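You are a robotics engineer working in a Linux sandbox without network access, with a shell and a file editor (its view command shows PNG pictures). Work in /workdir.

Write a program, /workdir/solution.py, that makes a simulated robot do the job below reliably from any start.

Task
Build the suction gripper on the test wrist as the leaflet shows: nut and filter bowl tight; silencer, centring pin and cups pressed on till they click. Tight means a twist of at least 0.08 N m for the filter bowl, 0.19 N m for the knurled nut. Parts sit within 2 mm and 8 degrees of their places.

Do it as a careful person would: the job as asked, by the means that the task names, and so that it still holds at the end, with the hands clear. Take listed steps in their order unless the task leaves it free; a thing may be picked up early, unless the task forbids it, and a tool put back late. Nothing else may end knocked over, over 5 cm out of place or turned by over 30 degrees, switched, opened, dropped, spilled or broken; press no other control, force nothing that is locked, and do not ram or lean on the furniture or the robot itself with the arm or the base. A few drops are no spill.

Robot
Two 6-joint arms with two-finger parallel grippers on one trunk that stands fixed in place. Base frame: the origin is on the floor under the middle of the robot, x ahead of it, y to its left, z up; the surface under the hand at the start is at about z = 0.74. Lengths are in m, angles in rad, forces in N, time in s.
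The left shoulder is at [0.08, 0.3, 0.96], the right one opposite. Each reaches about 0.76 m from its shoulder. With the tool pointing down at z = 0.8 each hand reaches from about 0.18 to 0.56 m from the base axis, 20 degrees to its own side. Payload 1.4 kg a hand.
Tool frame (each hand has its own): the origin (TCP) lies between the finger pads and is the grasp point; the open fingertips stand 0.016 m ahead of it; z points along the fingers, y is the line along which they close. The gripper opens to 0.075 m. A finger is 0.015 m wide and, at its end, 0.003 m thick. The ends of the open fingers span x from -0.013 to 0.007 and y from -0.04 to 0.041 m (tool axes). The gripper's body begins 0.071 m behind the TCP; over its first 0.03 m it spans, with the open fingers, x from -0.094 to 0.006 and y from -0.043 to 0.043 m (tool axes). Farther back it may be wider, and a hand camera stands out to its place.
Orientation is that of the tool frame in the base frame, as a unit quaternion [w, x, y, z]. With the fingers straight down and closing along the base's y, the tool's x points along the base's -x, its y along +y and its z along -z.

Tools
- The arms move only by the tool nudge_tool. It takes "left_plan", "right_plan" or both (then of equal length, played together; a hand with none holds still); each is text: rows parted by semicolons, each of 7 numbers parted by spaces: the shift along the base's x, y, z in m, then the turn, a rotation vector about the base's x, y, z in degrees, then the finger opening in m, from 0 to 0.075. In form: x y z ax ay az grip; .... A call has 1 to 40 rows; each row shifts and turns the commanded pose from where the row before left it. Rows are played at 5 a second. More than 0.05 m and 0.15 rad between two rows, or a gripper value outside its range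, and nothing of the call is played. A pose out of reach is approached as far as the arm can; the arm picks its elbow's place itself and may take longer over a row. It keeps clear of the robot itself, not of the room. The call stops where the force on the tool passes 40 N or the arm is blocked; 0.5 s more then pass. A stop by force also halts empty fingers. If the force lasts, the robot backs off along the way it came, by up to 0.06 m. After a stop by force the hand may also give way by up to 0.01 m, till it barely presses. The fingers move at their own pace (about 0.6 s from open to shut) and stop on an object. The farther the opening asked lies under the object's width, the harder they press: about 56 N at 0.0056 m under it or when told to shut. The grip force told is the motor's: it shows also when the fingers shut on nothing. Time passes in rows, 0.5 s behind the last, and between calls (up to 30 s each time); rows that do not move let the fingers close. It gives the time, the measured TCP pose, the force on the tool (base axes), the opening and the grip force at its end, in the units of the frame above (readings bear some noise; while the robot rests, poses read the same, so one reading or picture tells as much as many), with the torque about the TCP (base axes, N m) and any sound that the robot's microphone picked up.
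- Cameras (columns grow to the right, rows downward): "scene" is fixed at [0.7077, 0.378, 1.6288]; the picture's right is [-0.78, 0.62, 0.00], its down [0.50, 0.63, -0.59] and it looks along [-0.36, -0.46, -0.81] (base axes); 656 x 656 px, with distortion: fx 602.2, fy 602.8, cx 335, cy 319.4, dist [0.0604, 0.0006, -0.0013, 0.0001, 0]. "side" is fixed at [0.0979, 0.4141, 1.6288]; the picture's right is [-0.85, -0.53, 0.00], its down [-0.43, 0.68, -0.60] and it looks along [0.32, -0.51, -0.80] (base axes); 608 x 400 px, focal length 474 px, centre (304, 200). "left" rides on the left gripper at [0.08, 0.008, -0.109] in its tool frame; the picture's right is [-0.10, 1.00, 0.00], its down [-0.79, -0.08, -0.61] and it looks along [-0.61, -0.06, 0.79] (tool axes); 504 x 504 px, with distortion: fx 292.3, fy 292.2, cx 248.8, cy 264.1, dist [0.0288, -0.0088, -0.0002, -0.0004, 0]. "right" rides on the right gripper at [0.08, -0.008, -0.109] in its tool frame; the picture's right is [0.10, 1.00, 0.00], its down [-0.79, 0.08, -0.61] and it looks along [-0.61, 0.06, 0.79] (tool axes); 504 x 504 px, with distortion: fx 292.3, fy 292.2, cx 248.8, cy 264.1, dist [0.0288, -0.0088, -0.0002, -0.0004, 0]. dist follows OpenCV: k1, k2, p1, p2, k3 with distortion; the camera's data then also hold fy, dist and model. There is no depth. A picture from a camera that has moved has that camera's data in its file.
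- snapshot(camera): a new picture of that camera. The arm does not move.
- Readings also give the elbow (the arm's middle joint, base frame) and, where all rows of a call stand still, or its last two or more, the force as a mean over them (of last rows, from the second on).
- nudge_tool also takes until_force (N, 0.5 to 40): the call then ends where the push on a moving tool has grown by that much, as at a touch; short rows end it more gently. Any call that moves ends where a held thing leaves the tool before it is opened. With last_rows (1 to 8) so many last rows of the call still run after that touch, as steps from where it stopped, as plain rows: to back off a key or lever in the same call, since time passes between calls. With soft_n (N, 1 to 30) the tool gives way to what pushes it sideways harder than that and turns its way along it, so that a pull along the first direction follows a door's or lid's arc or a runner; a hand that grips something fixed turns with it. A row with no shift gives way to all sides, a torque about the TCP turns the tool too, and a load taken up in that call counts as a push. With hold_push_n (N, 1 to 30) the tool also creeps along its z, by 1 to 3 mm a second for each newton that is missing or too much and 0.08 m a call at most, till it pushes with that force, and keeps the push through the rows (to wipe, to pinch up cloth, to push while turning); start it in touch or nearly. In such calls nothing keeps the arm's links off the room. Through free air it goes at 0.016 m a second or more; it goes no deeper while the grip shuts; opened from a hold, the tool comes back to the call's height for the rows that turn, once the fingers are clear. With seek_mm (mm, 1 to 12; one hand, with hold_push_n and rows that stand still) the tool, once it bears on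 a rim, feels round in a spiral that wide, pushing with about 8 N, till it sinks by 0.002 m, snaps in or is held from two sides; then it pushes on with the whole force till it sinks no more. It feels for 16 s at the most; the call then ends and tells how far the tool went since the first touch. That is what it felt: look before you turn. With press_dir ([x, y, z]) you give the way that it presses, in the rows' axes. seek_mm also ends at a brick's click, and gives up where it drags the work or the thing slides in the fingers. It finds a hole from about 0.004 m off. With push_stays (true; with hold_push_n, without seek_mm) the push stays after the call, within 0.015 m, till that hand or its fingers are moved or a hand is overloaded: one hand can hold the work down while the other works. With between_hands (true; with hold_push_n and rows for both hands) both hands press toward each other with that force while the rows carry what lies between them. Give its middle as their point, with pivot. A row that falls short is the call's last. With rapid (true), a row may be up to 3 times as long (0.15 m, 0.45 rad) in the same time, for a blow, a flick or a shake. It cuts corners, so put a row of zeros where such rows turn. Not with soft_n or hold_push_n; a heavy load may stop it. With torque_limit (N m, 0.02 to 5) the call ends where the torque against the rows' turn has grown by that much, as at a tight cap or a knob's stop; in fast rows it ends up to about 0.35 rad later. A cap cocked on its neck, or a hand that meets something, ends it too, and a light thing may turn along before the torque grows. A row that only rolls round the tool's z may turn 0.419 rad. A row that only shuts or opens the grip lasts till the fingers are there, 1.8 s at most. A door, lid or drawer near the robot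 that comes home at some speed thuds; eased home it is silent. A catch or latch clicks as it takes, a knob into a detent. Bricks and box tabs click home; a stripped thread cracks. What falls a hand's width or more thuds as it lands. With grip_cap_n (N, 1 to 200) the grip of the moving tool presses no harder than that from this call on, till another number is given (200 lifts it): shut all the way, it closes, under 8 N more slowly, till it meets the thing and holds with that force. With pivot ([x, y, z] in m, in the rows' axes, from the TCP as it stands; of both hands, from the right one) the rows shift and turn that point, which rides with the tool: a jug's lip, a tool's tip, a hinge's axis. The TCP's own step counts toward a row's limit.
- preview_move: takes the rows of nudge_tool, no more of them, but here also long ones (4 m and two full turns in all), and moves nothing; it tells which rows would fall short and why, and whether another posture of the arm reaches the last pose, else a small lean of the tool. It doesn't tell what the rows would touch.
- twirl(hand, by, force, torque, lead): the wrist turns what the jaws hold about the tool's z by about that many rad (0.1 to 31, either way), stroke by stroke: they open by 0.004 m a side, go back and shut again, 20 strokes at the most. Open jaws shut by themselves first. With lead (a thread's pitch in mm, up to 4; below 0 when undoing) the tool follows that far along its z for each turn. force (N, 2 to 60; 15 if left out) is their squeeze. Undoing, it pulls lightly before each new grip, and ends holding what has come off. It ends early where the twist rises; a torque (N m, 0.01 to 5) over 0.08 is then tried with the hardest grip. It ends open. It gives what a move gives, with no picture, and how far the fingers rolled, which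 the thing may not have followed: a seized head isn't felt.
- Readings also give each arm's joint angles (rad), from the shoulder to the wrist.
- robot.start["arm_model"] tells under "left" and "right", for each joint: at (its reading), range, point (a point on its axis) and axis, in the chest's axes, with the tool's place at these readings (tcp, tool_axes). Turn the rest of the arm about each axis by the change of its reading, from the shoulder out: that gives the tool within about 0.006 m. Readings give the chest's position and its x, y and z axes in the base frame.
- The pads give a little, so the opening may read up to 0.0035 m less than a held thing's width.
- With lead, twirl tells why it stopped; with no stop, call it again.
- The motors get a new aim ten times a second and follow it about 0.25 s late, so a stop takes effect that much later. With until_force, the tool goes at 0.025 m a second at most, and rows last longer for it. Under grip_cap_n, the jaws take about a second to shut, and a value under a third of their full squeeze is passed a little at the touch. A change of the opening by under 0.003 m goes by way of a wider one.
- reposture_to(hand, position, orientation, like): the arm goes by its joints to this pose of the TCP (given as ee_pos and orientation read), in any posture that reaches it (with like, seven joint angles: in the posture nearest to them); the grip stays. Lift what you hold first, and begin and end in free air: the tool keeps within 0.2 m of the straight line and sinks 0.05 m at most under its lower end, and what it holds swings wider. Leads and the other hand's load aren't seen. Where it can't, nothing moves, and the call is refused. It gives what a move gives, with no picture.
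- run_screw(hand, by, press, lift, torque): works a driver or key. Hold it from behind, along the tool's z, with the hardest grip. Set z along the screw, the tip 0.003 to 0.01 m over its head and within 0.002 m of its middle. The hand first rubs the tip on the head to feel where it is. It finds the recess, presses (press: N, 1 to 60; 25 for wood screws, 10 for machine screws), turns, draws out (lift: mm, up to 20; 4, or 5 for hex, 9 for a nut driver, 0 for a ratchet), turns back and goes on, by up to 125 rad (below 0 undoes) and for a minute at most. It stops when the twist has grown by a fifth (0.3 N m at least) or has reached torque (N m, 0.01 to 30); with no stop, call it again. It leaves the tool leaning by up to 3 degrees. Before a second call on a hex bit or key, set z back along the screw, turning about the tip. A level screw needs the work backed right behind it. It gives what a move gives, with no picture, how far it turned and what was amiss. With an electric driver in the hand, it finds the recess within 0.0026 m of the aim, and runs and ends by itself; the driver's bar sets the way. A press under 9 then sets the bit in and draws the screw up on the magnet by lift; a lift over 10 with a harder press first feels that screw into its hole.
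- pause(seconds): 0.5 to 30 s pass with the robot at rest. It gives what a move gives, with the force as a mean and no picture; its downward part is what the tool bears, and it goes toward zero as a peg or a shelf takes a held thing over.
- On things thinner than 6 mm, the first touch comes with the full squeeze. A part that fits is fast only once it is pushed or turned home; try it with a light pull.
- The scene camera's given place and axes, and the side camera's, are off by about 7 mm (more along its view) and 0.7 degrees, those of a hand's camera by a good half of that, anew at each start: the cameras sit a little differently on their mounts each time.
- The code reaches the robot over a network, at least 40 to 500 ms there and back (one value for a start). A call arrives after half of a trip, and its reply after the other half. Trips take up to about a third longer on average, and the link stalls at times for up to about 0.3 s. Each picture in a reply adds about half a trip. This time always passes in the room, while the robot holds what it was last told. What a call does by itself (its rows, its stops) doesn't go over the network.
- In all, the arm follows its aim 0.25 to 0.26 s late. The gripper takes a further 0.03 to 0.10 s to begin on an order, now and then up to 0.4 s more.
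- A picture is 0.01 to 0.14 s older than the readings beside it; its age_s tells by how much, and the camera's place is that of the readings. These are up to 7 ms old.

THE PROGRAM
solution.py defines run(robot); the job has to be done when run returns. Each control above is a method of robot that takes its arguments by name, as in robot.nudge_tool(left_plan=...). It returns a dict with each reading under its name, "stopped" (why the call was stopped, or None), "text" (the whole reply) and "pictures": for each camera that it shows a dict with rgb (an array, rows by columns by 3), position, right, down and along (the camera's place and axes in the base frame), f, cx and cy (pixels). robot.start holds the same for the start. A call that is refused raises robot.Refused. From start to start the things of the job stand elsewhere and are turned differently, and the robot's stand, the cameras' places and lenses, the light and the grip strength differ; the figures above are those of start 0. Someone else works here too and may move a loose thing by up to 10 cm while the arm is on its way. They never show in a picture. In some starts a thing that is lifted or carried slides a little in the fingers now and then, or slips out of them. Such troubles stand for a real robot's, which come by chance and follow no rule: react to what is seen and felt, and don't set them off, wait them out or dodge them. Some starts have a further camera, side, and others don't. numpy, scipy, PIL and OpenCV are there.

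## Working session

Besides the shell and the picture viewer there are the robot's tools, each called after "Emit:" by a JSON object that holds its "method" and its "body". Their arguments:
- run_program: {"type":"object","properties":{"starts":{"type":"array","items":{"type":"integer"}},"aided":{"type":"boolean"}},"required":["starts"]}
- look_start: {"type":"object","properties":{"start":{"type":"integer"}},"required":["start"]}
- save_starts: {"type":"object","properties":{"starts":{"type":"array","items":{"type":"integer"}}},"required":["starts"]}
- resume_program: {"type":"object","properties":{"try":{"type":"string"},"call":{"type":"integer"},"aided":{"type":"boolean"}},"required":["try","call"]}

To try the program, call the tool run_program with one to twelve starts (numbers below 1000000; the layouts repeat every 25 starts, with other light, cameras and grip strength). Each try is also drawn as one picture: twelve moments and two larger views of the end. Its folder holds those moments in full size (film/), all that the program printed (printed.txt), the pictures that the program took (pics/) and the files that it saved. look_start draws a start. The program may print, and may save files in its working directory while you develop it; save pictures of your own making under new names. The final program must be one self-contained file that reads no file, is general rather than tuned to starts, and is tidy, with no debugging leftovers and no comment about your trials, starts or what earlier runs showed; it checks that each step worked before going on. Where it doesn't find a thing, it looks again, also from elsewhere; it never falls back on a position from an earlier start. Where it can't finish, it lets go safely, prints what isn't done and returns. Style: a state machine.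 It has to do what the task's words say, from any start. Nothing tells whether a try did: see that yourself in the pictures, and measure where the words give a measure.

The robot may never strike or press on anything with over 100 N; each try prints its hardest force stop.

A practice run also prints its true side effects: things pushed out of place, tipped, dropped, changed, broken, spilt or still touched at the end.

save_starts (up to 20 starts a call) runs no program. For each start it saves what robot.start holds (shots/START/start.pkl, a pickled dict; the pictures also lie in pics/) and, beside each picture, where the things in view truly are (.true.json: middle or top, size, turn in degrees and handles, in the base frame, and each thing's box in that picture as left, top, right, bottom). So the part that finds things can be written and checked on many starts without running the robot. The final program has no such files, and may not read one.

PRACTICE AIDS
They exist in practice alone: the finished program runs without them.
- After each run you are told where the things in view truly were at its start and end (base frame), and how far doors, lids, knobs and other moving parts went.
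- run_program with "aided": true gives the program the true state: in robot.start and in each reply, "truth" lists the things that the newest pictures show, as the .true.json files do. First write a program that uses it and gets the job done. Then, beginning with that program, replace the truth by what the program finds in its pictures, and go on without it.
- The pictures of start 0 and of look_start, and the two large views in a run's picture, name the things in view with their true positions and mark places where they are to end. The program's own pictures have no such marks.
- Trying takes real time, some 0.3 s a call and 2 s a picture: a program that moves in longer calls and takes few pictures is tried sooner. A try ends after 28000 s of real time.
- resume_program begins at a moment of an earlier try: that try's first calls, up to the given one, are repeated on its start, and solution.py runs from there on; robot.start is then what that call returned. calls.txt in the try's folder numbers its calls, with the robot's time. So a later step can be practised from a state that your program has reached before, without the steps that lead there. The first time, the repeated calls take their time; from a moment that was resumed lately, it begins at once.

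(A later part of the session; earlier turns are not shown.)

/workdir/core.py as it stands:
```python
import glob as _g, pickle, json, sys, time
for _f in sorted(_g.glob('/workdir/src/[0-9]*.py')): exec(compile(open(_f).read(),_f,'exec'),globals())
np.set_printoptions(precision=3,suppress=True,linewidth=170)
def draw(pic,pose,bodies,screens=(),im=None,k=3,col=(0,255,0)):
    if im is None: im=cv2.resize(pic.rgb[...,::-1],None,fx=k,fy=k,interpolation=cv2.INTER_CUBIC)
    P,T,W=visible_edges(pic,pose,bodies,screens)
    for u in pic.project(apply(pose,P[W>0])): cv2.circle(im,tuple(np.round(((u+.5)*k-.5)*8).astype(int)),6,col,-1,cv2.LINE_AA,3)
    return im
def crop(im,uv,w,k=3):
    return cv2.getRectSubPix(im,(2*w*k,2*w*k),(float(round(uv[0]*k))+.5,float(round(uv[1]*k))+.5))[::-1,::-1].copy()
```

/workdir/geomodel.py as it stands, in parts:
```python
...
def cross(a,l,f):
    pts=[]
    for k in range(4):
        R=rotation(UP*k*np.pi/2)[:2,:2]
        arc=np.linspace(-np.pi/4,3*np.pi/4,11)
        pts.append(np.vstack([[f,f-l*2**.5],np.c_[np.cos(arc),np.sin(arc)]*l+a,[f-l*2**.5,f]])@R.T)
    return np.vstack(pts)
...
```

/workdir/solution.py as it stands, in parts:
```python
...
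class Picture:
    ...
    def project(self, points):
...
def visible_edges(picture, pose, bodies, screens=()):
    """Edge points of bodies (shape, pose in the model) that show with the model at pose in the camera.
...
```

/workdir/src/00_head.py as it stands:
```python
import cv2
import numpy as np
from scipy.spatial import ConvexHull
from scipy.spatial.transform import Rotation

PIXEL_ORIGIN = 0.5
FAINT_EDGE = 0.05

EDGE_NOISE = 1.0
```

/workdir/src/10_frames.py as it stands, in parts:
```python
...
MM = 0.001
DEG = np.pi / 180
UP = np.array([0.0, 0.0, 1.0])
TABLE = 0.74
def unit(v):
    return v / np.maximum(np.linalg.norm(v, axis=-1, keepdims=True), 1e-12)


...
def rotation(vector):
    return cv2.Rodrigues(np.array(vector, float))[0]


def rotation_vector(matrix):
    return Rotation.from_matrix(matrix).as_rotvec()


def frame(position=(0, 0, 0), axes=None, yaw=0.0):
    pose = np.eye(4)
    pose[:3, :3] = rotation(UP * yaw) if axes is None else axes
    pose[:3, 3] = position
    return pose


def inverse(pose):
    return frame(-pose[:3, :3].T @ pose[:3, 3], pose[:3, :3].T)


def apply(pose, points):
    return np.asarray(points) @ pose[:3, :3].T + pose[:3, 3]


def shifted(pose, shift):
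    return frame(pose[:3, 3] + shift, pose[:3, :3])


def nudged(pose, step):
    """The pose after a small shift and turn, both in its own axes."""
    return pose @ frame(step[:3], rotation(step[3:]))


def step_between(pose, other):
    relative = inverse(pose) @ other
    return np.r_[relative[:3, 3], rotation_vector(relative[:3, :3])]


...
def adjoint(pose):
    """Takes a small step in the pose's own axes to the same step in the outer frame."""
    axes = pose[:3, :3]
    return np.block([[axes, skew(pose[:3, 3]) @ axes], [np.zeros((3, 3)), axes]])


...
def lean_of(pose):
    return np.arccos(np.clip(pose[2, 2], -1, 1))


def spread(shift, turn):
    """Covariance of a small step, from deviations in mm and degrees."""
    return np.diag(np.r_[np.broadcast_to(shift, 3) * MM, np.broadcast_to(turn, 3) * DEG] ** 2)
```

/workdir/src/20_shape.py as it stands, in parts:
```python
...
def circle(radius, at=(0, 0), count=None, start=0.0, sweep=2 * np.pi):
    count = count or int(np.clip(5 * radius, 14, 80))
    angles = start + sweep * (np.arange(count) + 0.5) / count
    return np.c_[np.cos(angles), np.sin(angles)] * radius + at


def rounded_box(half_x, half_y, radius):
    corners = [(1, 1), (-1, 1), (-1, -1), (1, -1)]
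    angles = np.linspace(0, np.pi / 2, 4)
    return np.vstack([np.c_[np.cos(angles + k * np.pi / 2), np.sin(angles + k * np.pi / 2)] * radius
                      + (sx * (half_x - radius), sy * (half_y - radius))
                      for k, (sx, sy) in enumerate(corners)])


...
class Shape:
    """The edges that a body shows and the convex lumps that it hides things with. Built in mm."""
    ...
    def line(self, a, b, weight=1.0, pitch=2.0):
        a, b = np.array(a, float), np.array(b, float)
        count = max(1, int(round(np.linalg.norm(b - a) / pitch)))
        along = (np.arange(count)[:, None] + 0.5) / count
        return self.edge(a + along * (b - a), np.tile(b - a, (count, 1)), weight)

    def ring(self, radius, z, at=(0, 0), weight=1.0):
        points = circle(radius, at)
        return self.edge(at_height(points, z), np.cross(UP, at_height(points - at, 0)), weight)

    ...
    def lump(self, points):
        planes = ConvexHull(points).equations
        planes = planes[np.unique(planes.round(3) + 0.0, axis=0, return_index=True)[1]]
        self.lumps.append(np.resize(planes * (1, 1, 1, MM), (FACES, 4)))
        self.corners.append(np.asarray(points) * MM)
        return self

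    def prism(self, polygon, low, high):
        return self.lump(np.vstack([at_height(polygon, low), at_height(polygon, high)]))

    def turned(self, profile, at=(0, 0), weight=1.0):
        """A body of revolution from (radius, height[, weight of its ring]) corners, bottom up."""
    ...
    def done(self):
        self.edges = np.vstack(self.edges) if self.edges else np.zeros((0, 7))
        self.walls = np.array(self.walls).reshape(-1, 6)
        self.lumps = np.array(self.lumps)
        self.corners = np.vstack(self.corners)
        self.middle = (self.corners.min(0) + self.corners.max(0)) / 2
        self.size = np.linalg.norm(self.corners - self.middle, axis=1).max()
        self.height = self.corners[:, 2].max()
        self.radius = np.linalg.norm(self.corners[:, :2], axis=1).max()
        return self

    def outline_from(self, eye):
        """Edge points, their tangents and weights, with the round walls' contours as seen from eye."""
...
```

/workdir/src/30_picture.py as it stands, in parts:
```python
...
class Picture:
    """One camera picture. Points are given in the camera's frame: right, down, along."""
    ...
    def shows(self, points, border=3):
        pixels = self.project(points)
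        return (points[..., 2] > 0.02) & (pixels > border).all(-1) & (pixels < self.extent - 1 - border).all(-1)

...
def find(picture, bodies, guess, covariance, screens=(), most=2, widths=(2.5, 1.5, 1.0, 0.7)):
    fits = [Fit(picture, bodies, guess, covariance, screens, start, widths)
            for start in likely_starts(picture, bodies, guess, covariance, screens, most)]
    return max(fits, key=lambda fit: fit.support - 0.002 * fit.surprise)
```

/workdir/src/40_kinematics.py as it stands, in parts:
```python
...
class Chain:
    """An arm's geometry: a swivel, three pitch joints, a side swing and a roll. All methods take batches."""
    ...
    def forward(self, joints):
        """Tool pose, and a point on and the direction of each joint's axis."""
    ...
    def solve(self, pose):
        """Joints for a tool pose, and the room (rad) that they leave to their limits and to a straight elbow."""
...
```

```bash
cd /workdir
cat > src/25_parts.py <<'EOF'
# ---------------------------------------------------------------- the parts, the fixtures and the hand

MAT = 1.2
SQUARE = np.array([(1, 1), (-1, 1), (-1, -1), (1, -1)])
STEM_PLACES = 25.46 * SQUARE
COUPLING_PINS = [(-20, 0), (14, 0)]
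EJECTOR_PINS = [(0, -12), (0, 12)]
FILTER_PLACE, NOZZLE_PLACE, DOWEL_PLACE = (-56, 0), (56, 0), (0, -20)


def wrist_shape(foot):
    shape = Shape().outline(SQUARE * 49.75, 8).outline(SQUARE * 49.75, foot, 0.5).prism(SQUARE * 49.75, 0, 8)
    for corner in SQUARE * 44.25:
        shape.turned([(4.1, 8, 0), (4.1, 11.7)], corner)
    shape.turned([(35, 8), (35, 14.3), (35, 22.4), (35, 46.1)]).turned([(31.4, 46.1, 0), (31.4, 55)])
    return shape.turned([(3.92, 55), (3.92, 112), (3.92, 140.5)]).turned([(2.82, 55), (2.82, 63)], DOWEL_PLACE)


def rack_shape(foot):
    shape = Shape().outline(SQUARE * (98.7, 16.7), 16).prism(SQUARE * (98.7, 16.7), 0, 16)
    shape.outline(SQUARE * (112.5, 16.7), 3.8).prism(SQUARE * (112.5, 16.7), 0, 3.8)
    for k in range(-2, 3):
        shape.ring(4.5, 16, (40 * k, 0))
    return shape


def coupling_shape(foot):
    shape = Shape().turned([(27.8, foot), (27.8, 12)]).ring(4, 12).ring(3, 12, DOWEL_PLACE)
    for place in COUPLING_PINS:
        shape.turned([(3, 12), (3, 19)], place)
    return shape


def ejector_shape(foot):
    outline = rounded_box(72, 18, 7.9)
    shape = Shape().outline(outline, 22).outline(outline, foot, 0.5).prism(outline, 0, 22)
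    shape.ring(3.9, 22).ring(5.9, 22, NOZZLE_PLACE)
    for place in COUPLING_PINS:
        shape.ring(2.95, 22, place)
    for place in EJECTOR_PINS:
        shape.turned([(2.5, 22), (2.5, 29)], place)
    return shape.turned([(11, 22), (11, 27.5), (2.75, 27.5), (2.75, 43.8)], FILTER_PLACE)


def cross_shape(foot, height, bore):
    arc = np.linspace(-np.pi / 4, 3 * np.pi / 4, 11)
    arm = np.vstack([(21.1, 6.96), np.c_[np.cos(arc), np.sin(arc)] * 10 + STEM_PLACES[0], (6.96, 21.1)])
    arms = [arm @ rotation(UP * k * np.pi / 2)[:2, :2].T for k in range(4)]
    shape = Shape().outline(np.vstack(arms), height).outline(np.vstack(arms), foot, 0.5).ring(4, height)
    shape.prism(np.vstack([arm[[0, -1]] for arm in arms]), 0, height)
    for arm, place in zip(arms, STEM_PLACES):
        shape.prism(arm[[0, 1, 3, 5, 7, 9, 11, 12]], 0, height).ring(bore, height, place)
    return shape


def manifold_shape(foot):
    return cross_shape(foot, 12, 4.9).ring(2.5, 12, EJECTOR_PINS[0]).ring(2.5, 12, EJECTOR_PINS[1])


def round_shape(profile, bore=None):
    def build(foot):
        shape = Shape().turned([(profile[0][0], foot)] + profile)
        return shape.ring(*bore) if bore else shape
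    return build


class Kind:
    """A sort of part: its model, where the pads take it (width, heights) and after what turn it looks the same."""

    def __init__(self, name, build, width=0, heights=(), period=0.0, count=1, square=0.0):
        self.name, self.period, self.count, self.square = name, period, count, square
        self.standing, self.shape = build(MAT).done(), build(0).done()
        self.width, self.heights = width * MM, np.array(heights) * MM


WRIST = Kind("test wrist", wrist_shape, period=2 * np.pi)
RACK = Kind("rack", rack_shape, period=np.pi)
COUPLING = Kind("coupling", coupling_shape, 56, [2.5], 2 * np.pi)
EJECTOR = Kind("ejector body", ejector_shape, 36, [6], 2 * np.pi, square=np.pi)
MANIFOLD = Kind("manifold", manifold_shape, 42.2, [2.5], np.pi, square=np.pi / 2)
KEEPER = Kind("keeper plate", lambda foot: cross_shape(foot, 8, 6), 42.2, [1.8], np.pi / 2, square=np.pi / 2)
ELEMENT = Kind("filter element", round_shape([(7.5, 20)], (2.9, 20)), 15, [6])
CARTRIDGE = Kind("nozzle cartridge", round_shape([(5.4, 25, 0), (5.7, 25), (5.7, 29.4)]), 11.4, [19])
BOWL = Kind("filter bowl", round_shape([(14.3, 32.7)]), 28.6, [14])
SILENCER = Kind("silencer", round_shape([(9.65, 27.9)]), 19.3, [11])
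STEM = Kind("cup stem", round_shape([(4.6, 10.5, 0), (7.8, 10.5, 0.5), (7.8, 13.6), (5.95, 13.6, 0), (5.95, 35),
                                     (3.46, 35, 0), (3.46, 44.3)]), 12, [21], count=4)
NUT = Kind("knurled nut", round_shape([(8.5, 10.8, 0), (12, 10.8), (12, 22)], (4, 22)), 24, [10])
PIN = Kind("centring pin", round_shape([(7.4, 12.2), (3, 12.2, 0), (3, 20.4, 0), (0.9, 24)]), 14.8, [2.5])
CUP = Kind("suction cup", round_shape([(8, 9.1, 0), (13, 12.4), (9.7, 16, 0), (13.85, 22.4)]), 27, [8], count=4)
PARTS = [COUPLING, EJECTOR, ELEMENT, CARTRIDGE, BOWL, SILENCER, MANIFOLD, STEM, KEEPER, NUT, CUP, PIN]

FINGER_Z = np.array([16, 12, 7, 1, -6, -14, -24, -36, -48, -60])
FINGER_FAR = np.array([-4.4, -8.2, -12.7, -17.9, -22.3, -27.5, -33.8, -41.7, -50, -58])
FINGER_NEAR = np.interp(FINGER_Z, [0, 16], [8.3, 6.1])
FINGER_THICK = np.array([2.6, 3, 3.3, 3.6, 4.7, 6.2, 10.5, 15.5, 20.5, 27])


@functools.lru_cache(64)
def hand_shape(opening):
    """The gripper with its camera in the tool frame, for an opening in mm."""
    shape = Shape()
    far, near = np.c_[FINGER_FAR, 0 * FINGER_Z, FINGER_Z], np.c_[FINGER_NEAR, FINGER_THICK, FINGER_Z]
    corners = np.stack([far, far + near * (0, 1, 0), near, near * (1, 0, 1)], 1)
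    for side in (-1, 1):
        outline = (np.vstack([far[7::-1], near[0] * (1, 0, 1), near[:9]]) + (0, opening / 2, 0)) * (1, side, 1)
        for a, b in zip(outline, outline[1:]):
            shape.line(a, b, pitch=1.5)
        for rows in ([0, 3, 5], [5, 9]):
            shape.lump((corners[rows].reshape(-1, 3) + (0, opening / 2, 0)) * (1, side, 1))
    shape.prism(SQUARE * (14, 54) + (-5, 0), -75, -58).prism(SQUARE * (51, 44) + (-44, 0), -190, -70)
    shape.prism(SQUARE * (21, 20) + (86, 0), -138, -100).prism(SQUARE * (35, 12) + (35, 0), -130, -104)
    return shape.done()
EOF
cat > src/50_world.py <<'EOF'
# ---------------------------------------------------------------- the world model

FIT_FLOOR = spread(0.12, 0.15)
ON_TABLE = (0.3, 0.15)


class World:
    """One Kalman filter over the errors of both arms, of their cameras and of every known thing's pose."""

    def __init__(self):
        self.covariance = np.zeros((0, 0))
        self.nodes = []
        self.table = Body(self, None, None, frame(UP * TABLE), spread((0, 0, 2), 0))

    def join(self, node, covariance):
        node.states = slice(len(self.covariance), len(self.covariance) + len(covariance))
        self.covariance = block_diag(self.covariance, covariance)
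        self.nodes.append(node)

    def things(self):
        return [node for node in self.nodes if getattr(node, "kind", None) and node.known]

    def relation(self, body, viewer):
        """The body's pose as seen from the viewer, and how the filter's states move it."""
        pose = body.pose
        return inverse(viewer.pose) @ pose, adjoint(inverse(pose)) @ (body.rates() - viewer.rates())

    def expect(self, body, viewer):
        pose, rates = self.relation(body, viewer)
        return pose, rates @ self.covariance @ rates.T + FIT_FLOOR

    def learn(self, body, viewer, fit):
        pose, rates = self.relation(body, viewer)
        before = rates @ self.covariance @ rates.T + FIT_FLOOR
        gain = self.covariance @ rates.T @ np.linalg.inv(before)
        after = np.linalg.inv(np.linalg.inv(before) + fit.info)
        self.correct(gain @ after @ fit.info @ (step_between(pose, fit.pose) + fit.push), gain @ (before - after) @ gain.T)

    def measure(self, rates, miss, noise):
        """Takes in that some mix of the states is off by miss."""
        gain = self.covariance @ rates.T @ np.linalg.inv(rates @ self.covariance @ rates.T + noise)
        self.correct(gain @ miss, gain @ rates @ self.covariance)

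    def correct(self, step, certainty):
        self.covariance = self.covariance - (certainty + certainty.T) / 2
        for node in self.nodes:
            node.correct(step[node.states])

    def transform(self, node, rates, noise):
        """Makes the node's errors a mix of the present states, plus fresh noise."""
        self.covariance[node.states] = rates @ self.covariance
        self.covariance[:, node.states] = self.covariance @ rates.T
        self.covariance[node.states, node.states] += noise

    def own(self, node):
        return np.eye(len(self.covariance))[node.states]


class Body:
    """A frame that rides on a parent: the table, a hand or the test wrist."""

    def __init__(self, world, kind, parent, local, covariance):
        self.world, self.kind, self.parent, self.local = world, kind, parent, local
        self.known, self.fitted = True, False
        world.join(self, covariance)

    @property
    def pose(self):
        return self.parent.pose @ self.local if self.parent else self.local

    @property
    def shape(self):
        standing = self.parent is self.world.table and lean_of(self.local) < 0.3
        return self.kind.standing if standing else self.kind.shape

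    def rates(self):
        rates = self.parent.rates() if self.parent else np.zeros((6, len(self.world.covariance)))
        rates[:, self.states] += adjoint(self.pose)
        return rates

    def correct(self, step):
        self.local = nudged(self.local, step)

    def hand_over(self, parent, noise):
        """From now on the body rides on another parent."""
        self.local, rates = self.world.relation(self, parent)
        self.parent = parent
        self.world.transform(self, rates, noise)

    def put(self, parent, local, covariance):
        """Forgets what was known of the body's pose."""
        self.parent, self.local, self.known = parent, local, True
        self.world.transform(self, 0 * self.world.own(self), covariance)

    def doubt(self, noise):
        self.world.covariance[self.states, self.states] += noise


class Hand:
    """The true tool frame. Each joint lies off its reading by an offset, a slack that changes as it moves, play
    that trails its last motion or follows the hand's weight, and sag."""

    SLACK = np.array([0.12, 0.1, 0.1, 0.15, 0.15, 0.15]) * DEG
    DOUBT = np.array([[0.8, 0.8, 1.2, 1.5, 1.8, 2.0], SLACK / DEG, [0.07, 0.03, 0.03, 0.08, 0.1, 0.1],
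                      [0, 0, 0, 0.2, 0.15, 0], [0, 0.6, 0.5, 0.3, 0.2, 0]]) * DEG
    USUAL = np.array([[0] * 6, [0] * 6, [-0.2, 0, 0, 0, -0.07, -0.08], [0, 0, 0, 0.15, 0.15, 0], [0] * 6]) * DEG
    PLAY = 0.007

    def __init__(self, world, chain, joints):
        self.world, self.chain, self.joints = world, chain, joints
        self.errors, self.play = self.USUAL.copy(), np.zeros(6)
        world.join(self, np.diag(self.DOUBT.ravel() ** 2))
        self.correct(np.zeros(self.errors.size))

    def causes(self, joints, play):
        pose, points, directions = self.chain.forward(joints)
        levers = -np.cross(directions, apply(pose, (-0.04, 0, -0.1)) - points)[:, 2]
        return np.array([np.ones(6), np.ones(6), play, np.tanh(levers / 0.01), levers / (1, 0.4, 0.3, 0.1, 0.1, 1)])

    def play_after(self, joints):
        return np.clip(self.play + 2 * (joints - self.joints) / self.PLAY, -1, 1)

    def bend(self, joints):
        """How far the joints will lie off their readings once they have gone straight to these."""
        return (self.causes(joints, self.play_after(joints)) * self.errors).sum(0)

    def pose_at(self, joints):
        return self.chain.pose(joints + self.bend(joints))

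    def joints_for(self, pose):
        exact = self.chain.solve(pose)[0]
        return exact - self.bend(exact - self.bend(exact))

    def move(self, joints):
        keep = np.ones(self.errors.shape)
        keep[1] = np.exp(-np.abs(joints - self.joints).sum() / 1.5 - np.minimum(np.abs(joints - self.joints), 0.01) * 10)
        noise = np.zeros(self.errors.shape)
        noise[1] = (1 - keep[1] ** 2) * self.SLACK ** 2
        self.world.transform(self, keep.reshape(-1, 1) * self.world.own(self), np.diag(noise.ravel()))
        self.play, self.joints, self.errors = self.play_after(joints), joints, self.errors * keep
        self.pose = self.pose_at(joints)

    def rates(self):
        twists = self.chain.rates(self.joints + self.bend(self.joints), np.zeros(3))
        rates = np.zeros((6, len(self.world.covariance)))
        rates[:, self.states] = np.hstack([twists * cause for cause in self.causes(self.joints, self.play)])
        return rates

    def correct(self, step):
        self.errors = self.errors + step.reshape(self.errors.shape)
        self.pose = self.pose_at(self.joints)
EOF
python - <<'EOF'
s=open('/workdir/src/50_world.py').read()
a=s.index("        pose, rates = self.relation(body, viewer)\n        before")
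b=s.index("    def measure")
s=s[:a]+'''        """Takes in a fit that began from what expect gave."""
        pose, rates = self.relation(body, viewer)
        before = rates @ self.covariance @ rates.T + FIT_FLOOR
        gain = self.covariance @ rates.T @ np.linalg.inv(before)
        self.correct(gain @ step_between(pose, fit.pose), gain @ (before - fit.covariance) @ gain.T)

'''+s[b:]
open('/workdir/src/50_world.py','w').write(s)
open('/workdir/src/00_head.py','w').write('''import functools
import itertools

import cv2
import numpy as np
from scipy.linalg import block_diag
from scipy.spatial import ConvexHull
from scipy.spatial.transform import Rotation

PIXEL_ORIGIN = 0.5
FAINT_EDGE = 0.05
EDGE_NOISE = 1.0
''')
EOF
python -c "
from core import *
for k in PARTS+[WRIST,RACK]: print(k.name,len(k.shape.edges),len(k.shape.walls),len(k.shape.lumps))
print(hand_shape(75).lumps.shape)"
```

```text
coupling 255 19 3
ejector body 614 27 5
filter element 88 15 1
nozzle cartridge 83 22 2
filter bowl 142 25 1
silencer 96 21 1
manifold 488 0 5
cup stem 147 33 4
keeper plate 484 0 5
knurled nut 182 17 2
suction cup 174 18 4
centring pin 88 18 3
test wrist 965 120 12
rack 600 0 2
(8, 20, 4)
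```

```bash
cd /workdir && python - <<'EOF'
s=open('src/20_shape.py').read()
s=s.replace('''        self.radius = np.linalg.norm(self.corners[:, :2], axis=1).max()
''','''        self.radius = np.linalg.norm(self.corners[:, :2], axis=1).max()
        sides = [self.walls[::3, [0, 1, 3]] + self.walls[::3, 2:3] * (x, y, 0) for x, y in circle(1, count=6)]
        self.skin = np.vstack([self.edges[::3, :3]] + sides)
''')
open('src/20_shape.py','w').write(s)
EOF
cat > src/60_arm.py <<'EOF'
# ---------------------------------------------------------------- driving an arm

WIDE_OPEN = 0.075
STIFFNESS = np.array([80.0, 80.0, 80.0, 10.0, 10.0, 10.0])
FRICTION_LEAD = np.array([[-0.008, -0.028, -0.018, -0.02, -0.015, -0.015], [0.008, 0.022, 0.012, 0.02, 0.015, 0.015]])
JOINT_JUMP = np.array([0.004, 0.004, 0.004, 0.004, 0.004, 0.004])


def read_pose(reply, side):
    w, x, y, z = reply[side + "_orientation"]
    return frame(reply[side + "_ee_pos"], Rotation.from_quat([x, y, z, w]).as_matrix())


def base_step(pose, other):
    """Shift and turn from one pose to the other, in base axes."""
    return np.r_[other[:3, 3] - pose[:3, 3], rotation_vector(other[:3, :3] @ pose[:3, :3].T)]


def eased(rows):
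    return (1 - np.cos(np.pi * np.arange(1, rows + 1) / rows)) / 4 + np.arange(1, rows + 1) / rows / 2


class Arm:
    """Plays joint paths. The aim runs ahead of each moving joint by what its friction takes."""

    def __init__(self, robot, world, side):
        self.robot, self.side, self.chain = robot, side, Chain(robot.start, side)
        tool = read_pose(robot.start, side)
        self.aim = self.chain.solve(tool)[0]
        self.hand = Hand(world, self.chain, self.aim)
        self.mount = inverse(tool) @ Picture(robot.start["pictures"][side]).pose
        self.camera = Body(world, None, self.hand, self.mount, spread((2.2, 2.2, 4), 0.22))
        self.lead = FRICTION_LEAD.copy()
        self.grip, self.load = WIDE_OPEN, None
        self.read(robot.start)

    @property
    def joints(self):
        return self.hand.joints

    @property
    def shape(self):
        return hand_shape(round(self.opening / MM, 1))

    def read(self, reply):
        self.reply, self.opening = reply, reply[self.side + "_opening"]
        self.hand.move(self.chain.solve(read_pose(reply, self.side))[0])
        return reply

    def picture(self):
        picture = Picture(self.robot.snapshot(camera=self.side)["pictures"][self.side])
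        self.hand.move(self.chain.solve(picture.pose @ inverse(self.mount))[0])
        return picture

    def play(self, aims, grips=None, **options):
        """Sends the aims as rows, in as many calls as it takes."""
        rows, last = [], self.aim
        for aim, grip in zip(aims, np.broadcast_to(self.grip if grips is None else grips, len(aims))):
            step = base_step(self.chain.pose(last), self.chain.pose(aim))
            parts = int(max(np.linalg.norm(step[:3]) / 0.048, np.linalg.norm(step[3:]) / 0.145)
                        / (3 if options.get("rapid") else 1)) + 1
            rows += [np.r_[step[:3] / parts, step[3:] / parts / DEG, grip]] * parts
            last, self.grip = aim, grip
        self.aim = last
        for first in range(0, len(rows), 40):
            plan = "; ".join(" ".join(f"{value:.7f}" for value in row) for row in rows[first:first + 40])
            if self.read(self.robot.nudge_tool(**{self.side + "_plan": plan}, **options))["stopped"]:
                self.aim = self.joints
                break
        return self.reply

    def leading(self, path):
        """The aims that make the joints follow a path of readings."""
        aims, last, lead = [], self.joints, np.clip(self.aim - self.joints, *self.lead)
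        for joints in path:
            lead = np.where(np.abs(joints - last) < 2e-5, lead, np.where(joints > last, self.lead[1], self.lead[0]))
            aims.append(joints + lead)
            last = joints
        return aims

    def follow(self, path, **options):
        before = np.vstack([self.joints, path])[-4:][0]
        self.play(self.leading(path), **options)
        lag = self.aim - self.joints
        for way, sign in enumerate((-1, 1)):
            ran = (sign * (self.joints - before) > 0.006) & (np.abs(lag - FRICTION_LEAD[way]) < 0.025)
            self.lead[way] += 0.6 * ran * (lag - self.lead[way])
        return self.reply

    def legs(self, stations, speed=1.0):
        """Rows of joints that pass the stations, slowing at each."""
        path, last = [], self.joints
        for station in stations:
            poses = self.chain.pose(np.linspace(last, station, 5))
            steps = np.array([base_step(a, b) for a, b in zip(poses, poses[1:])])
            length = max(np.linalg.norm(steps[:, :3], axis=1).sum() / 0.034,
                         np.linalg.norm(steps[:, 3:], axis=1).sum() / 0.105, np.abs(station - last).max() / 0.13)
            path += list(last + eased(int(length / speed) + 2)[:, None] * (station - last))
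            last = station
        return path

    def line(self, pose, pace=0.012, start=None):
        """Rows of joints that take the tool straight to the pose."""
        start = self.hand.pose if start is None else start
        step = base_step(start, pose)
        rows = int(max(np.linalg.norm(step[:3]) / pace, np.linalg.norm(step[3:]) / (5 * pace))) + 2
        poses = np.array([frame(start[:3, 3] + s * step[:3], rotation(s * step[3:]) @ start[:3, :3])
                          for s in eased(rows)])
        exact = self.chain.solve(poses)[0]
        first = self.joints - self.chain.solve(self.hand.pose)[0]
        return list(exact + first + eased(rows)[:, None] * (self.hand.joints_for(pose) - exact[-1] - first))

    def miss(self, pose, point):
        """Shift of a point of the tool and turn that are still needed to reach the pose, in base axes."""
        return np.r_[apply(pose, point) - apply(self.hand.pose, point), base_step(self.hand.pose, pose)[3:]]

    def trim(self, pose, point, allowed, tries=5):
        """Brings a point of the tool to its place within the allowed errors, with as few joints as will do it."""
        for _ in range(tries):
            miss = self.miss(pose, point) / allowed
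            if np.abs(miss).max() < 1:
                return True
            rates = self.chain.rates(self.joints, apply(self.hand.pose, point)) / allowed[:, None]
            choices = []
            for used in itertools.product((0, 1), repeat=6):
                step = np.linalg.lstsq(rates * used, miss, rcond=1e-6)[0]
                scatter = np.where(np.abs(step) < JOINT_JUMP, 0.7, 0.35) * JOINT_JUMP * used
                choices.append((((miss - rates @ step) ** 2).sum() + ((rates * scatter) ** 2).sum(), step * used))
            step = min(choices[1:], key=lambda choice: choice[0])[1]
            target = self.joints + step - (self.hand.bend(self.joints + step + self.hand.PLAY * np.sign(step) / 2)
                                           - self.hand.bend(self.joints)) * (step != 0)
            stuck = (np.sign(self.aim - self.joints) == np.sign(step))
            aim = np.where(step > 0, target + self.lead[1], target + self.lead[0])
            aim = np.where(stuck & (np.sign(step) * (self.aim + step - aim) > 0), self.aim + step, aim)
            self.play([np.where(step != 0, aim, self.joints + self.lead.mean(0))] * 2)
        return np.abs(self.miss(pose, point) / allowed).max() < 1

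    def set_grip(self, opening, **options):
        return self.play([self.aim], opening, **options)
EOF
cat > src/70_plan.py <<'EOF'
# ---------------------------------------------------------------- planning grasps and ways

DOWNWARD = np.diag([-1.0, 1.0, -1.0])
PAD = np.array([-1.0, 0.0, 10.0]) * MM
JOINT_ROOM = 0.07
FINGER_GAP = 7 * MM
HOVER = 0.04


def grasp_frame(kind, yaw, tilt, height):
    """The tool in a part's frame. With the part upright, the lowest corner of the fingers is at height."""
    axes = rotation(UP * yaw) @ rotation((0, -tilt, 0)) @ DOWNWARD
    tips = np.c_[[FINGER_FAR[0], FINGER_NEAR[0]], [0, 0], [FINGER_Z[0]] * 2] * MM - PAD
    return frame(UP * (height - (tips @ axes.T)[:, 2].min()) - axes @ PAD, axes)


class Obstacles:
    """What the hand and its load must keep clear of, as things stand now."""

    def __init__(self, world, wrist, without=()):
        self.table = world.table.pose[2, 3]
        self.bodies = [(body.kind.shape, body.pose) for body in world.things()
                       if body not in without and not isinstance(body.parent, Hand)]
        self.middles = np.array([apply(pose, shape.middle) for shape, pose in self.bodies]).reshape(-1, 3)
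        self.sizes = np.array([shape.size for shape, _ in self.bodies])
        self.tops = [apply(pose, shape.corners)[:, 2].max() for shape, pose in self.bodies]
        self.wrist = wrist.pose[:3, 3] if wrist else None

    def room(self, points):
        """Distance of points from the leaflet behind the wrist and from the station beside it."""
        if self.wrist is None:
            return 1.0
        x, y, z = (points - self.wrist).T
        leaflet = np.max([0.866 * (0.17 - x) + 0.5 * z, np.abs(y - 0.015) - 0.22, z - 0.27], axis=0)
        return np.minimum(leaflet, np.maximum(0.45 - y, z - 0.08)).min()

    def gap(self, shape, pose, enough=0.02, floor=0.0):
        """Distance of the shape at this pose from the nearest obstacle. The table counts as lower by floor."""
        corners = apply(pose, shape.corners)
        lowest = corners[:, 2].min()
        gap = min(enough, lowest - self.table + floor, self.room(corners))
        back = inverse(pose)
        near = shape.distance(apply(back, self.middles)) - self.sizes if self.bodies else []
        for (other, place), top, distance in zip(self.bodies, self.tops, near):
            if distance < gap and lowest - top < gap:
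                gap = min(gap, shape.distance(apply(back @ place, other.skin)).min(),
                          other.distance(apply(inverse(place), corners)).min())
        return gap


def way_gap(arm, obstacles, first, last, opening):
    """The least distance from obstacles along a straight joint move; it may be as near as at either end."""
    ends = arm.chain.pose(np.array([first, last]))
    count = int(np.linalg.norm(base_step(*ends) * (1, 1, 1, 0.13, 0.13, 0.13)) / 0.014) + 3
    joints = np.linspace(first, last, count)
    bends = np.linspace(arm.hand.bend(first), arm.hand.bend(last), count)
    gaps = []
    for pose in arm.chain.pose(joints + bends):
        gaps.append(obstacles.gap(hand_shape(round(opening / MM)), pose, 0.03))
        if arm.load:
            gaps[-1] = min(gaps[-1], obstacles.gap(arm.load.kind.shape, pose @ arm.load.local, 0.03))
    return np.array(gaps)


def find_way(arm, obstacles, goal, opening):
    """Joint stations that lead to the goal clear of everything, by as short a detour as will do."""
    def detours(joints):
        pose = arm.chain.pose(joints)
        inward = unit((arm.chain.root - pose[:3, 3]) * (1, 1, 0))
        found = [(0.0, joints)]
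        for lift, pull in itertools.product((0.03, 0.06, 0.1, 0.14, 0.19, 0.24), (0, 0.025, 0.06, 0.12, 0.2)):
            station, room = arm.chain.solve(shifted(pose, UP * lift + inward * pull))
            if room > JOINT_ROOM:
                found.append((lift + 0.7 * pull, station))
        return found

    @functools.lru_cache(None)
    def shortfall(first, last):
        gaps = way_gap(arm, obstacles, np.array(first), np.array(last), opening)
        wanted = np.full(len(gaps), 0.022)
        ramp = 0.002 * np.arange(len(gaps)) - 0.002
        if first == here:
            wanted = np.minimum(wanted, gaps[0] + ramp)
        if last == there:
            wanted = np.minimum(wanted, gaps[-1] + ramp[::-1])
        return max(0.0, (wanted - gaps).max())

    here, there = tuple(arm.joints), tuple(goal)
    pairs = sorted(itertools.product(detours(arm.joints), detours(goal)), key=lambda pair: pair[0][0] + pair[1][0])
    best = (np.inf, None)
    for (_, first), (_, second) in pairs:
        stations = list(dict.fromkeys([here, tuple(first), tuple(second), there]))
        legs = list(zip(stations, stations[1:]))
        worst = 0.0
        for leg in legs[:1] + legs[:0:-1]:
            if worst < best[0]:
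                worst = max(worst, shortfall(*leg))
        if worst < best[0]:
            best = (worst, [np.array(station) for station in stations[1:]])
        if worst == 0:
            break
    return best


def reach_cost(arm, poses, rise):
    """What it costs the arm to take each tool pose and to rise from it; infinite where it can't."""
    poses = np.asarray(poses)
    joints, room = arm.chain.solve(poses)
    raised = poses.copy()
    raised[..., 2, 3] += rise
    room = np.minimum(room, arm.chain.solve(raised)[1])
    cost = 0.25 * joints[..., 5] ** 2 + 0.5 * (joints[..., 4] - np.pi / 2) ** 2 + 0.04 / np.maximum(room, 0.01)
    return np.where(room > JOINT_ROOM + 0.02, cost, np.inf)
EOF
cat > src/80_cell.py <<'EOF'
# ---------------------------------------------------------------- seeing and handling

class Trouble(Exception):
    """A step didn't work out."""


class Cell:
    """The robot at its bench."""

    def __init__(self, robot):
        self.robot, self.world = robot, World()
        self.arms = [Arm(robot, self.world, side) for side in ("left", "right")]
        self.wrist = None
        for arm in self.arms:
            self.see_fingers(arm, Picture(robot.start["pictures"][arm.side]))

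    def group(self, body):
        riders = [(rider.kind.shape, rider.local) for rider in self.world.things() if rider.parent is body and rider.fitted]
        return [(body.shape, np.eye(4))] + riders

    def screens(self, arm, without):
        view = inverse(arm.camera.pose)
        bodies = [(body.kind.shape, view @ body.pose) for body in self.world.things()
                  if body is not without and not (body.parent is without and body.fitted)]
        return bodies + [(arm.shape, inverse(arm.camera.local))] * (without is not arm.hand)

    def see_fingers(self, arm, picture):
        fit = find(picture, [(arm.shape, np.eye(4))], *self.world.expect(arm.hand, arm.camera),
                   self.screens(arm, arm.hand), widths=(4, 2.5, 1.5, 1))
        if fit.support > 0.6:
            self.world.learn(arm.hand, arm.camera, fit)

    def see(self, arm, picture, body):
        """Fits a known body in the picture. True if it is there, False if not, None if the picture can't tell."""
        guess, covariance = self.world.expect(body, arm.camera)
        if not picture.shows(apply(guess, body.shape.corners)).any():
            return None
        fit = find(picture, self.group(body), guess, covariance, self.screens(arm, body))
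        body.fit = fit
        if fit.count < 30:
            return None
        if fit.support < 0.35 or fit.surprise > 40:
            return False
        self.world.learn(body, arm.camera, fit)
        return True

    def look(self, arm, first=()):
        picture = arm.picture()
        others = [body for body in self.world.things() if body not in first and not body.fitted
                  and not (isinstance(body.parent, Hand) and body.parent is not arm.hand)]
        others.sort(key=lambda body: -body.shape.size)
        return picture, {body: self.see(arm, picture, body) for body in list(first) + others}

    def travel(self, arm, pose, opening=None, speed=1.0):
        goal = arm.hand.joints_for(pose)
        shortfall, stations = find_way(arm, Obstacles(self.world, self.wrist), goal,
                                       max(arm.opening, opening or 0))
        if shortfall > 0.012:
            raise Trouble("no clear way")
        if stations:
            arm.follow(arm.legs(stations, speed), grips=opening)
EOF
python -c "
from core import *"
```

```text
(no output)
```

```bash
cd /workdir && ls runs/009_start12/pics | head -14; ls runs/009_start12; df -h . | tail -1; du -sh runs; cat runs/009_start12/pics/$(ls runs/009_start12/pics | grep json | sed -n 7p) | head -c 600
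```

```text
000_left.json
000_left.png
000_right.json
000_right.png
000_scene.json
000_scene.png
000_side.json
000_side.png
008_right.json
008_right.png
014_right.json
014_right.png
019_right.json
019_right.png
calls.txt
film
film.png
log.pkl
pics
printed.txt
solution.py
/dev/vda        252G  2.2G   79G   3% /
235M	runs
{"position": [0.4492, -0.188, 0.8813], "right": [-0.9543, 0.2966, -0.0363], "down": [0.1181, 0.4862, 0.8658], "along": [0.2744, 0.822, -0.499], "f": 292.3, "cx": 248.8, "cy": 264.1, "fy": 292.2, "dist": [0.0288, -0.0088, -0.0002, -0.0004, 0], "model": "radial", "age_s": 0.038}
```

```bash
cd /workdir && mkdir -p dev && cat > dev/rec.py <<'EOF'

import pickle as _pk, time as _tm
np.set_printoptions(precision=2,suppress=True,linewidth=200)
class Recorder:
    def __init__(s,robot):
        s._r=robot; s.start=robot.start; s.Refused=robot.Refused; s.n=0; s.time=robot.start['time']; s.truth=robot.start.get('truth')
        s._f=open('rec.pkl','wb'); _pk.dump(('start',{},robot.start),s._f)
    def __getattr__(s,name):
        def call(**k):
            r=getattr(s._r,name)(**k); s.n+=1; s.time=r.get('time',s.time); s.truth=r.get('truth',s.truth)
            _pk.dump((name,k,r),s._f); s._f.flush(); return r
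        return call
_run=run
def run(robot):
    global REC,LOG
    REC=robot if hasattr(robot,'replay') else Recorder(robot); LOG=open('log.txt','w'); t=_tm.process_time()
    try: _run(REC)
    finally: print('calls',REC.n,'sim',REC.time,'cpu',round(_tm.process_time()-t)); LOG.close()
def log(*a):
    print(REC.n,REC.time,*a,file=LOG,flush=True)
EOF
cat > build.py <<'EOF'
import glob,sys
files=sorted(glob.glob('/workdir/src/[0-9]*.py'))
if len(sys.argv)>1 and sys.argv[1]=='final': src='\n'.join(open(f).read() for f in files)
else: src='\n'.join(open(f).read() for f in files+sys.argv[1:]+['/workdir/dev/rec.py'])
open('/workdir/solution.py','w').write(src)
EOF
cat > dev/replay.py <<'EOF'
import pickle,sys,os
def load(path):
    f=open(path+'/rec.pkl','rb'); out=[]
    try:
        while 1: out.append(pickle.load(f))
    except Exception: return out
class End(BaseException): pass
class Replay:
    replay=True
    class Refused(Exception): pass
    def __init__(s,path,upto=10**9):
        s.calls=load(path); s.start=s.calls[0][2]; s.n=0; s.time=0; s.truth=s.start.get('truth'); s.upto=upto
    def __getattr__(s,name):
        def call(**k):
            if s.n+1>=min(len(s.calls),s.upto+1): raise End('end')
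            if s.calls[s.n+1][0]!=name: raise End(f'diverged at {s.n+1}')
            s.n+=1; r=s.calls[s.n][2]; s.time=r.get('time',s.time); s.truth=r.get('truth',s.truth); return r
        return call
EOF
cat > dev/aid.py <<'EOF'

WR={0.307:-0.003,0.6:None,0.334:None}
def aided_world(cell,wy):
    w=cell.world; kinds={k.name:k for k in PARTS}
    cell.wrist=Body(w,WRIST,w.table,frame((.493,wy,0),yaw=-np.pi/2),spread((3,3,.3),(.1,.1,.5)))
    Body(w,RACK,w.table,frame((.493+.0245,wy-.212,0),yaw=-np.pi/2),spread((4,4,.3),(.1,.1,.5)))
    for t in cell.robot.start['truth']:
        if t['tilt']<20: Body(w,kinds[t['name']],w.table,frame(t['centre'][:2]+[0],yaw=t['yaw']*DEG),spread((1,1,.3),(.15,.15,1)))
def mmdeg(v): return np.r_[v[:3]/MM,v[3:]/DEG]
def report(seen): return ' '.join('%s:%s%.2f/%d/%d'%(b.kind.name.split()[-1][:4],'+' if ok else '-',b.fit.support,b.fit.count,b.fit.surprise) for b,ok in seen.items() if ok is not None)
def overlay(cell,arm,pic,name,k=3):
    im=cv2.resize(pic.rgb[...,::-1],None,fx=k,fy=k,interpolation=cv2.INTER_CUBIC)
    for b in cell.world.things():
        if b.fitted: continue
        pose=inverse(arm.camera.pose)@b.pose; P,T,W=visible_edges(pic,pose,cell.group(b),cell.screens(arm,b))
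        for u in pic.project(apply(pose,P[W>0])): cv2.circle(im,tuple(np.round(((u+.5)*k-.5)*8).astype(int)),5,(0,255,0),-1,cv2.LINE_AA,3)
    cv2.imwrite('o_%03d_%s.jpg'%(REC.n,name),im)
def L(cell,arm,tag,first=()):
    pic,seen=cell.look(arm,first); log(tag,report(seen)); overlay(cell,arm,pic,tag); return seen
def S(arm,tag,goal=None,point=np.zeros(3)):
    r=arm.reply; s=arm.side
    log(tag,'' if goal is None else mmdeg(arm.miss(goal,point)),'lag',((arm.aim-arm.joints)*1000).round(),'F',r[s+'_force'],'T',r[s+'_wrist_torque'],'op',r[s+'_opening'],r[s+'_finger_force'],r['stopped'] or '',[l for l in r['text'].split('\n') if 'sound' in l.lower() or 'hear' in l.lower()] or '')
EOF
cat >> src/70_plan.py <<'EOF'


def grasps_of(kind, pose):
    """Candidate grasps of a part, as tool poses in its frame, each with a cost."""
    if kind.square:
        yaws = np.arange(0, 2 * np.pi - 0.1, kind.square)
    else:
        yaws = np.arange(24) * 15 * DEG
    return [(grasp_frame(kind, yaw, tilt * DEG, height), ((tilt - 15) / 25) ** 2 + 0.3 * rank)
            for yaw in yaws for tilt in range(0, 51, 5) for rank, height in enumerate(kind.heights)]


def alike(kind, pose):
    """The poses that look the same as this one."""
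    return np.array([pose @ frame(yaw=yaw) for yaw in np.arange(0, 2 * np.pi - 0.1, kind.period or 15 * DEG)])


def cramp(obstacles, kind, pose, gap=FINGER_GAP):
    """A cost for how near the hand, opened round a part, comes to other things; infinite if too near."""
    clear = obstacles.gap(hand_shape(round((kind.width + 2 * gap) / MM)), pose, 0.012, floor=0.012)
    return (0.012 - clear) * 150 if clear > 0.002 else np.inf


def choose_grasp(arms, obstacles, part, goal, rise):
    """The best arm, grasp and one of the like goals for moving a part in one go: (cost, arm, grasp, goal)."""
    grasps, costs = map(np.array, zip(*grasps_of(part.kind, part.pose)))
    goals = alike(part.kind, goal)
    options = []
    for arm in arms:
        totals = (costs + reach_cost(arm, part.pose @ grasps, HOVER))[:, None] + reach_cost(
            arm, goals[None] @ grasps[:, None], rise)
        options += [(totals[g, k], arm, g, k) for g, k in np.argwhere(np.isfinite(totals))]
    taking = functools.lru_cache(None)(lambda g: cramp(obstacles, part.kind, part.pose @ grasps[g]))
    best = (np.inf, None, None, None)
    for cost, arm, g, k in sorted(options, key=lambda option: option[0]):
        if cost >= best[0]:
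            break
        cost += taking(g)
        if cost < best[0]:
            cost += cramp(obstacles, part.kind, goals[k] @ grasps[g], 3 * MM)
            if cost < best[0]:
                best = (cost, arm, grasps[g], goals[k])
    return best
EOF
cat > dev/e1.py <<'EOF'

def pick(cell,arm,part,grasp):
    op=min(WIDE_OPEN,part.kind.width+2*FINGER_GAP)
    cell.travel(arm,shifted(part.pose@grasp,UP*HOVER),op); S(arm,'hover',shifted(part.pose@grasp,UP*HOVER))
    L(cell,arm,'hover',[part])
    arm.follow(arm.line(shifted(part.pose@grasp,UP*.012))); S(arm,'near',shifted(part.pose@grasp,UP*.012))
    L(cell,arm,'near',[part])
    goal=part.pose@grasp
    arm.follow(arm.line(goal,.005)); S(arm,'down',goal)
    for i in range(3):
        if arm.trim(goal,PAD,np.r_[1.5*MM,1.5*MM,1*MM,2*DEG,2*DEG,2*DEG],1): break
        S(arm,'trim',goal)
    L(cell,arm,'at',[part])
    arm.set_grip(0); S(arm,'shut',goal)
    part.hand_over(arm.hand,spread(1.5,1.5)); arm.load=part
    y=part.local[1,3]; rates=np.zeros((1,len(cell.world.covariance))); rates[0,part.states][:3]=part.local[1,:3]
    log('offcentre',y/MM); cell.world.measure(rates,np.array([-y]),np.eye(1)*(.3*MM)**2)
    arm.follow(arm.line(shifted(arm.hand.pose,UP*.03))); S(arm,'lifted')
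    L(cell,arm,'lifted',[part]); log('inhand',mmdeg(step_between(inverse(grasp),part.local)))
def hold_at(cell,arm,part,goal): return goal@inverse(part.local)
def _where(part,goal):
    return mmdeg(base_step(goal,part.pose))
def run(robot):
    cell=Cell(robot); wy={0.307:-0.003,0.6:-0.003,0.334:-0.003}.get(round(robot.start['truth'][0]['centre'][0],3),-0.103)
    aided_world(cell,wy); w=cell.world
    for arm in cell.arms: L(cell,arm,'start')
    part=[b for b in w.things() if b.kind is COUPLING][0]
    local=frame(UP*.055)
    cost,arm,grasp,goal=choose_grasp(cell.arms,Obstacles(w,cell.wrist,[part]),part,cell.wrist.pose@local,.1)
    log('grasp',cost,arm and arm.side)
    if arm is None: return
    log('tilt',np.degrees(np.arccos(-grasp[2,2])))
    pick(cell,arm,part,grasp)
    at=lambda z:cell.wrist.pose@frame(UP*z*MM)@inverse(part.local)
    W=lambda:mmdeg(base_step(cell.wrist.pose,part.pose))
    cell.travel(arm,at(158)); S(arm,'over',at(158)); L(cell,arm,'over',[cell.wrist,part]); log('rel',W())
    arm.follow(arm.line(at(146),.005)); S(arm,'over2',at(146)); L(cell,arm,'over2',[cell.wrist,part]); log('rel',W())
    for k in range(2):
        for i in range(6):
            if arm.trim(at(146),part.local[:3,3],np.r_[.4*MM,.4*MM,2*MM,1.5*DEG,1.5*DEG,2*DEG],1): break
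            S(arm,'trim',at(146),part.local[:3,3])
        L(cell,arm,'trimmed',[cell.wrist,part]); log('rel',W())
    for z in (136,124,100,72,60,52):
        arm.follow(arm.line(at(z),.004)); S(arm,'z%d'%z); log('rel',W()); L(cell,arm,'z%d'%z,[cell.wrist,part]); log('rel',W())
        if W()[2]>z+7: break
    arm.set_grip(.066); S(arm,'open'); log(arm.reply['text'])
    part.hand_over(cell.wrist,spread(2,2)); arm.load=None
    arm.follow(arm.line(shifted(arm.hand.pose,UP*.04))); L(cell,arm,'after',[cell.wrist,part]); log('rel',W())
EOF
python build.py dev/aid.py dev/e1.py && python -c "import solution"
```

```text
(no output)
```

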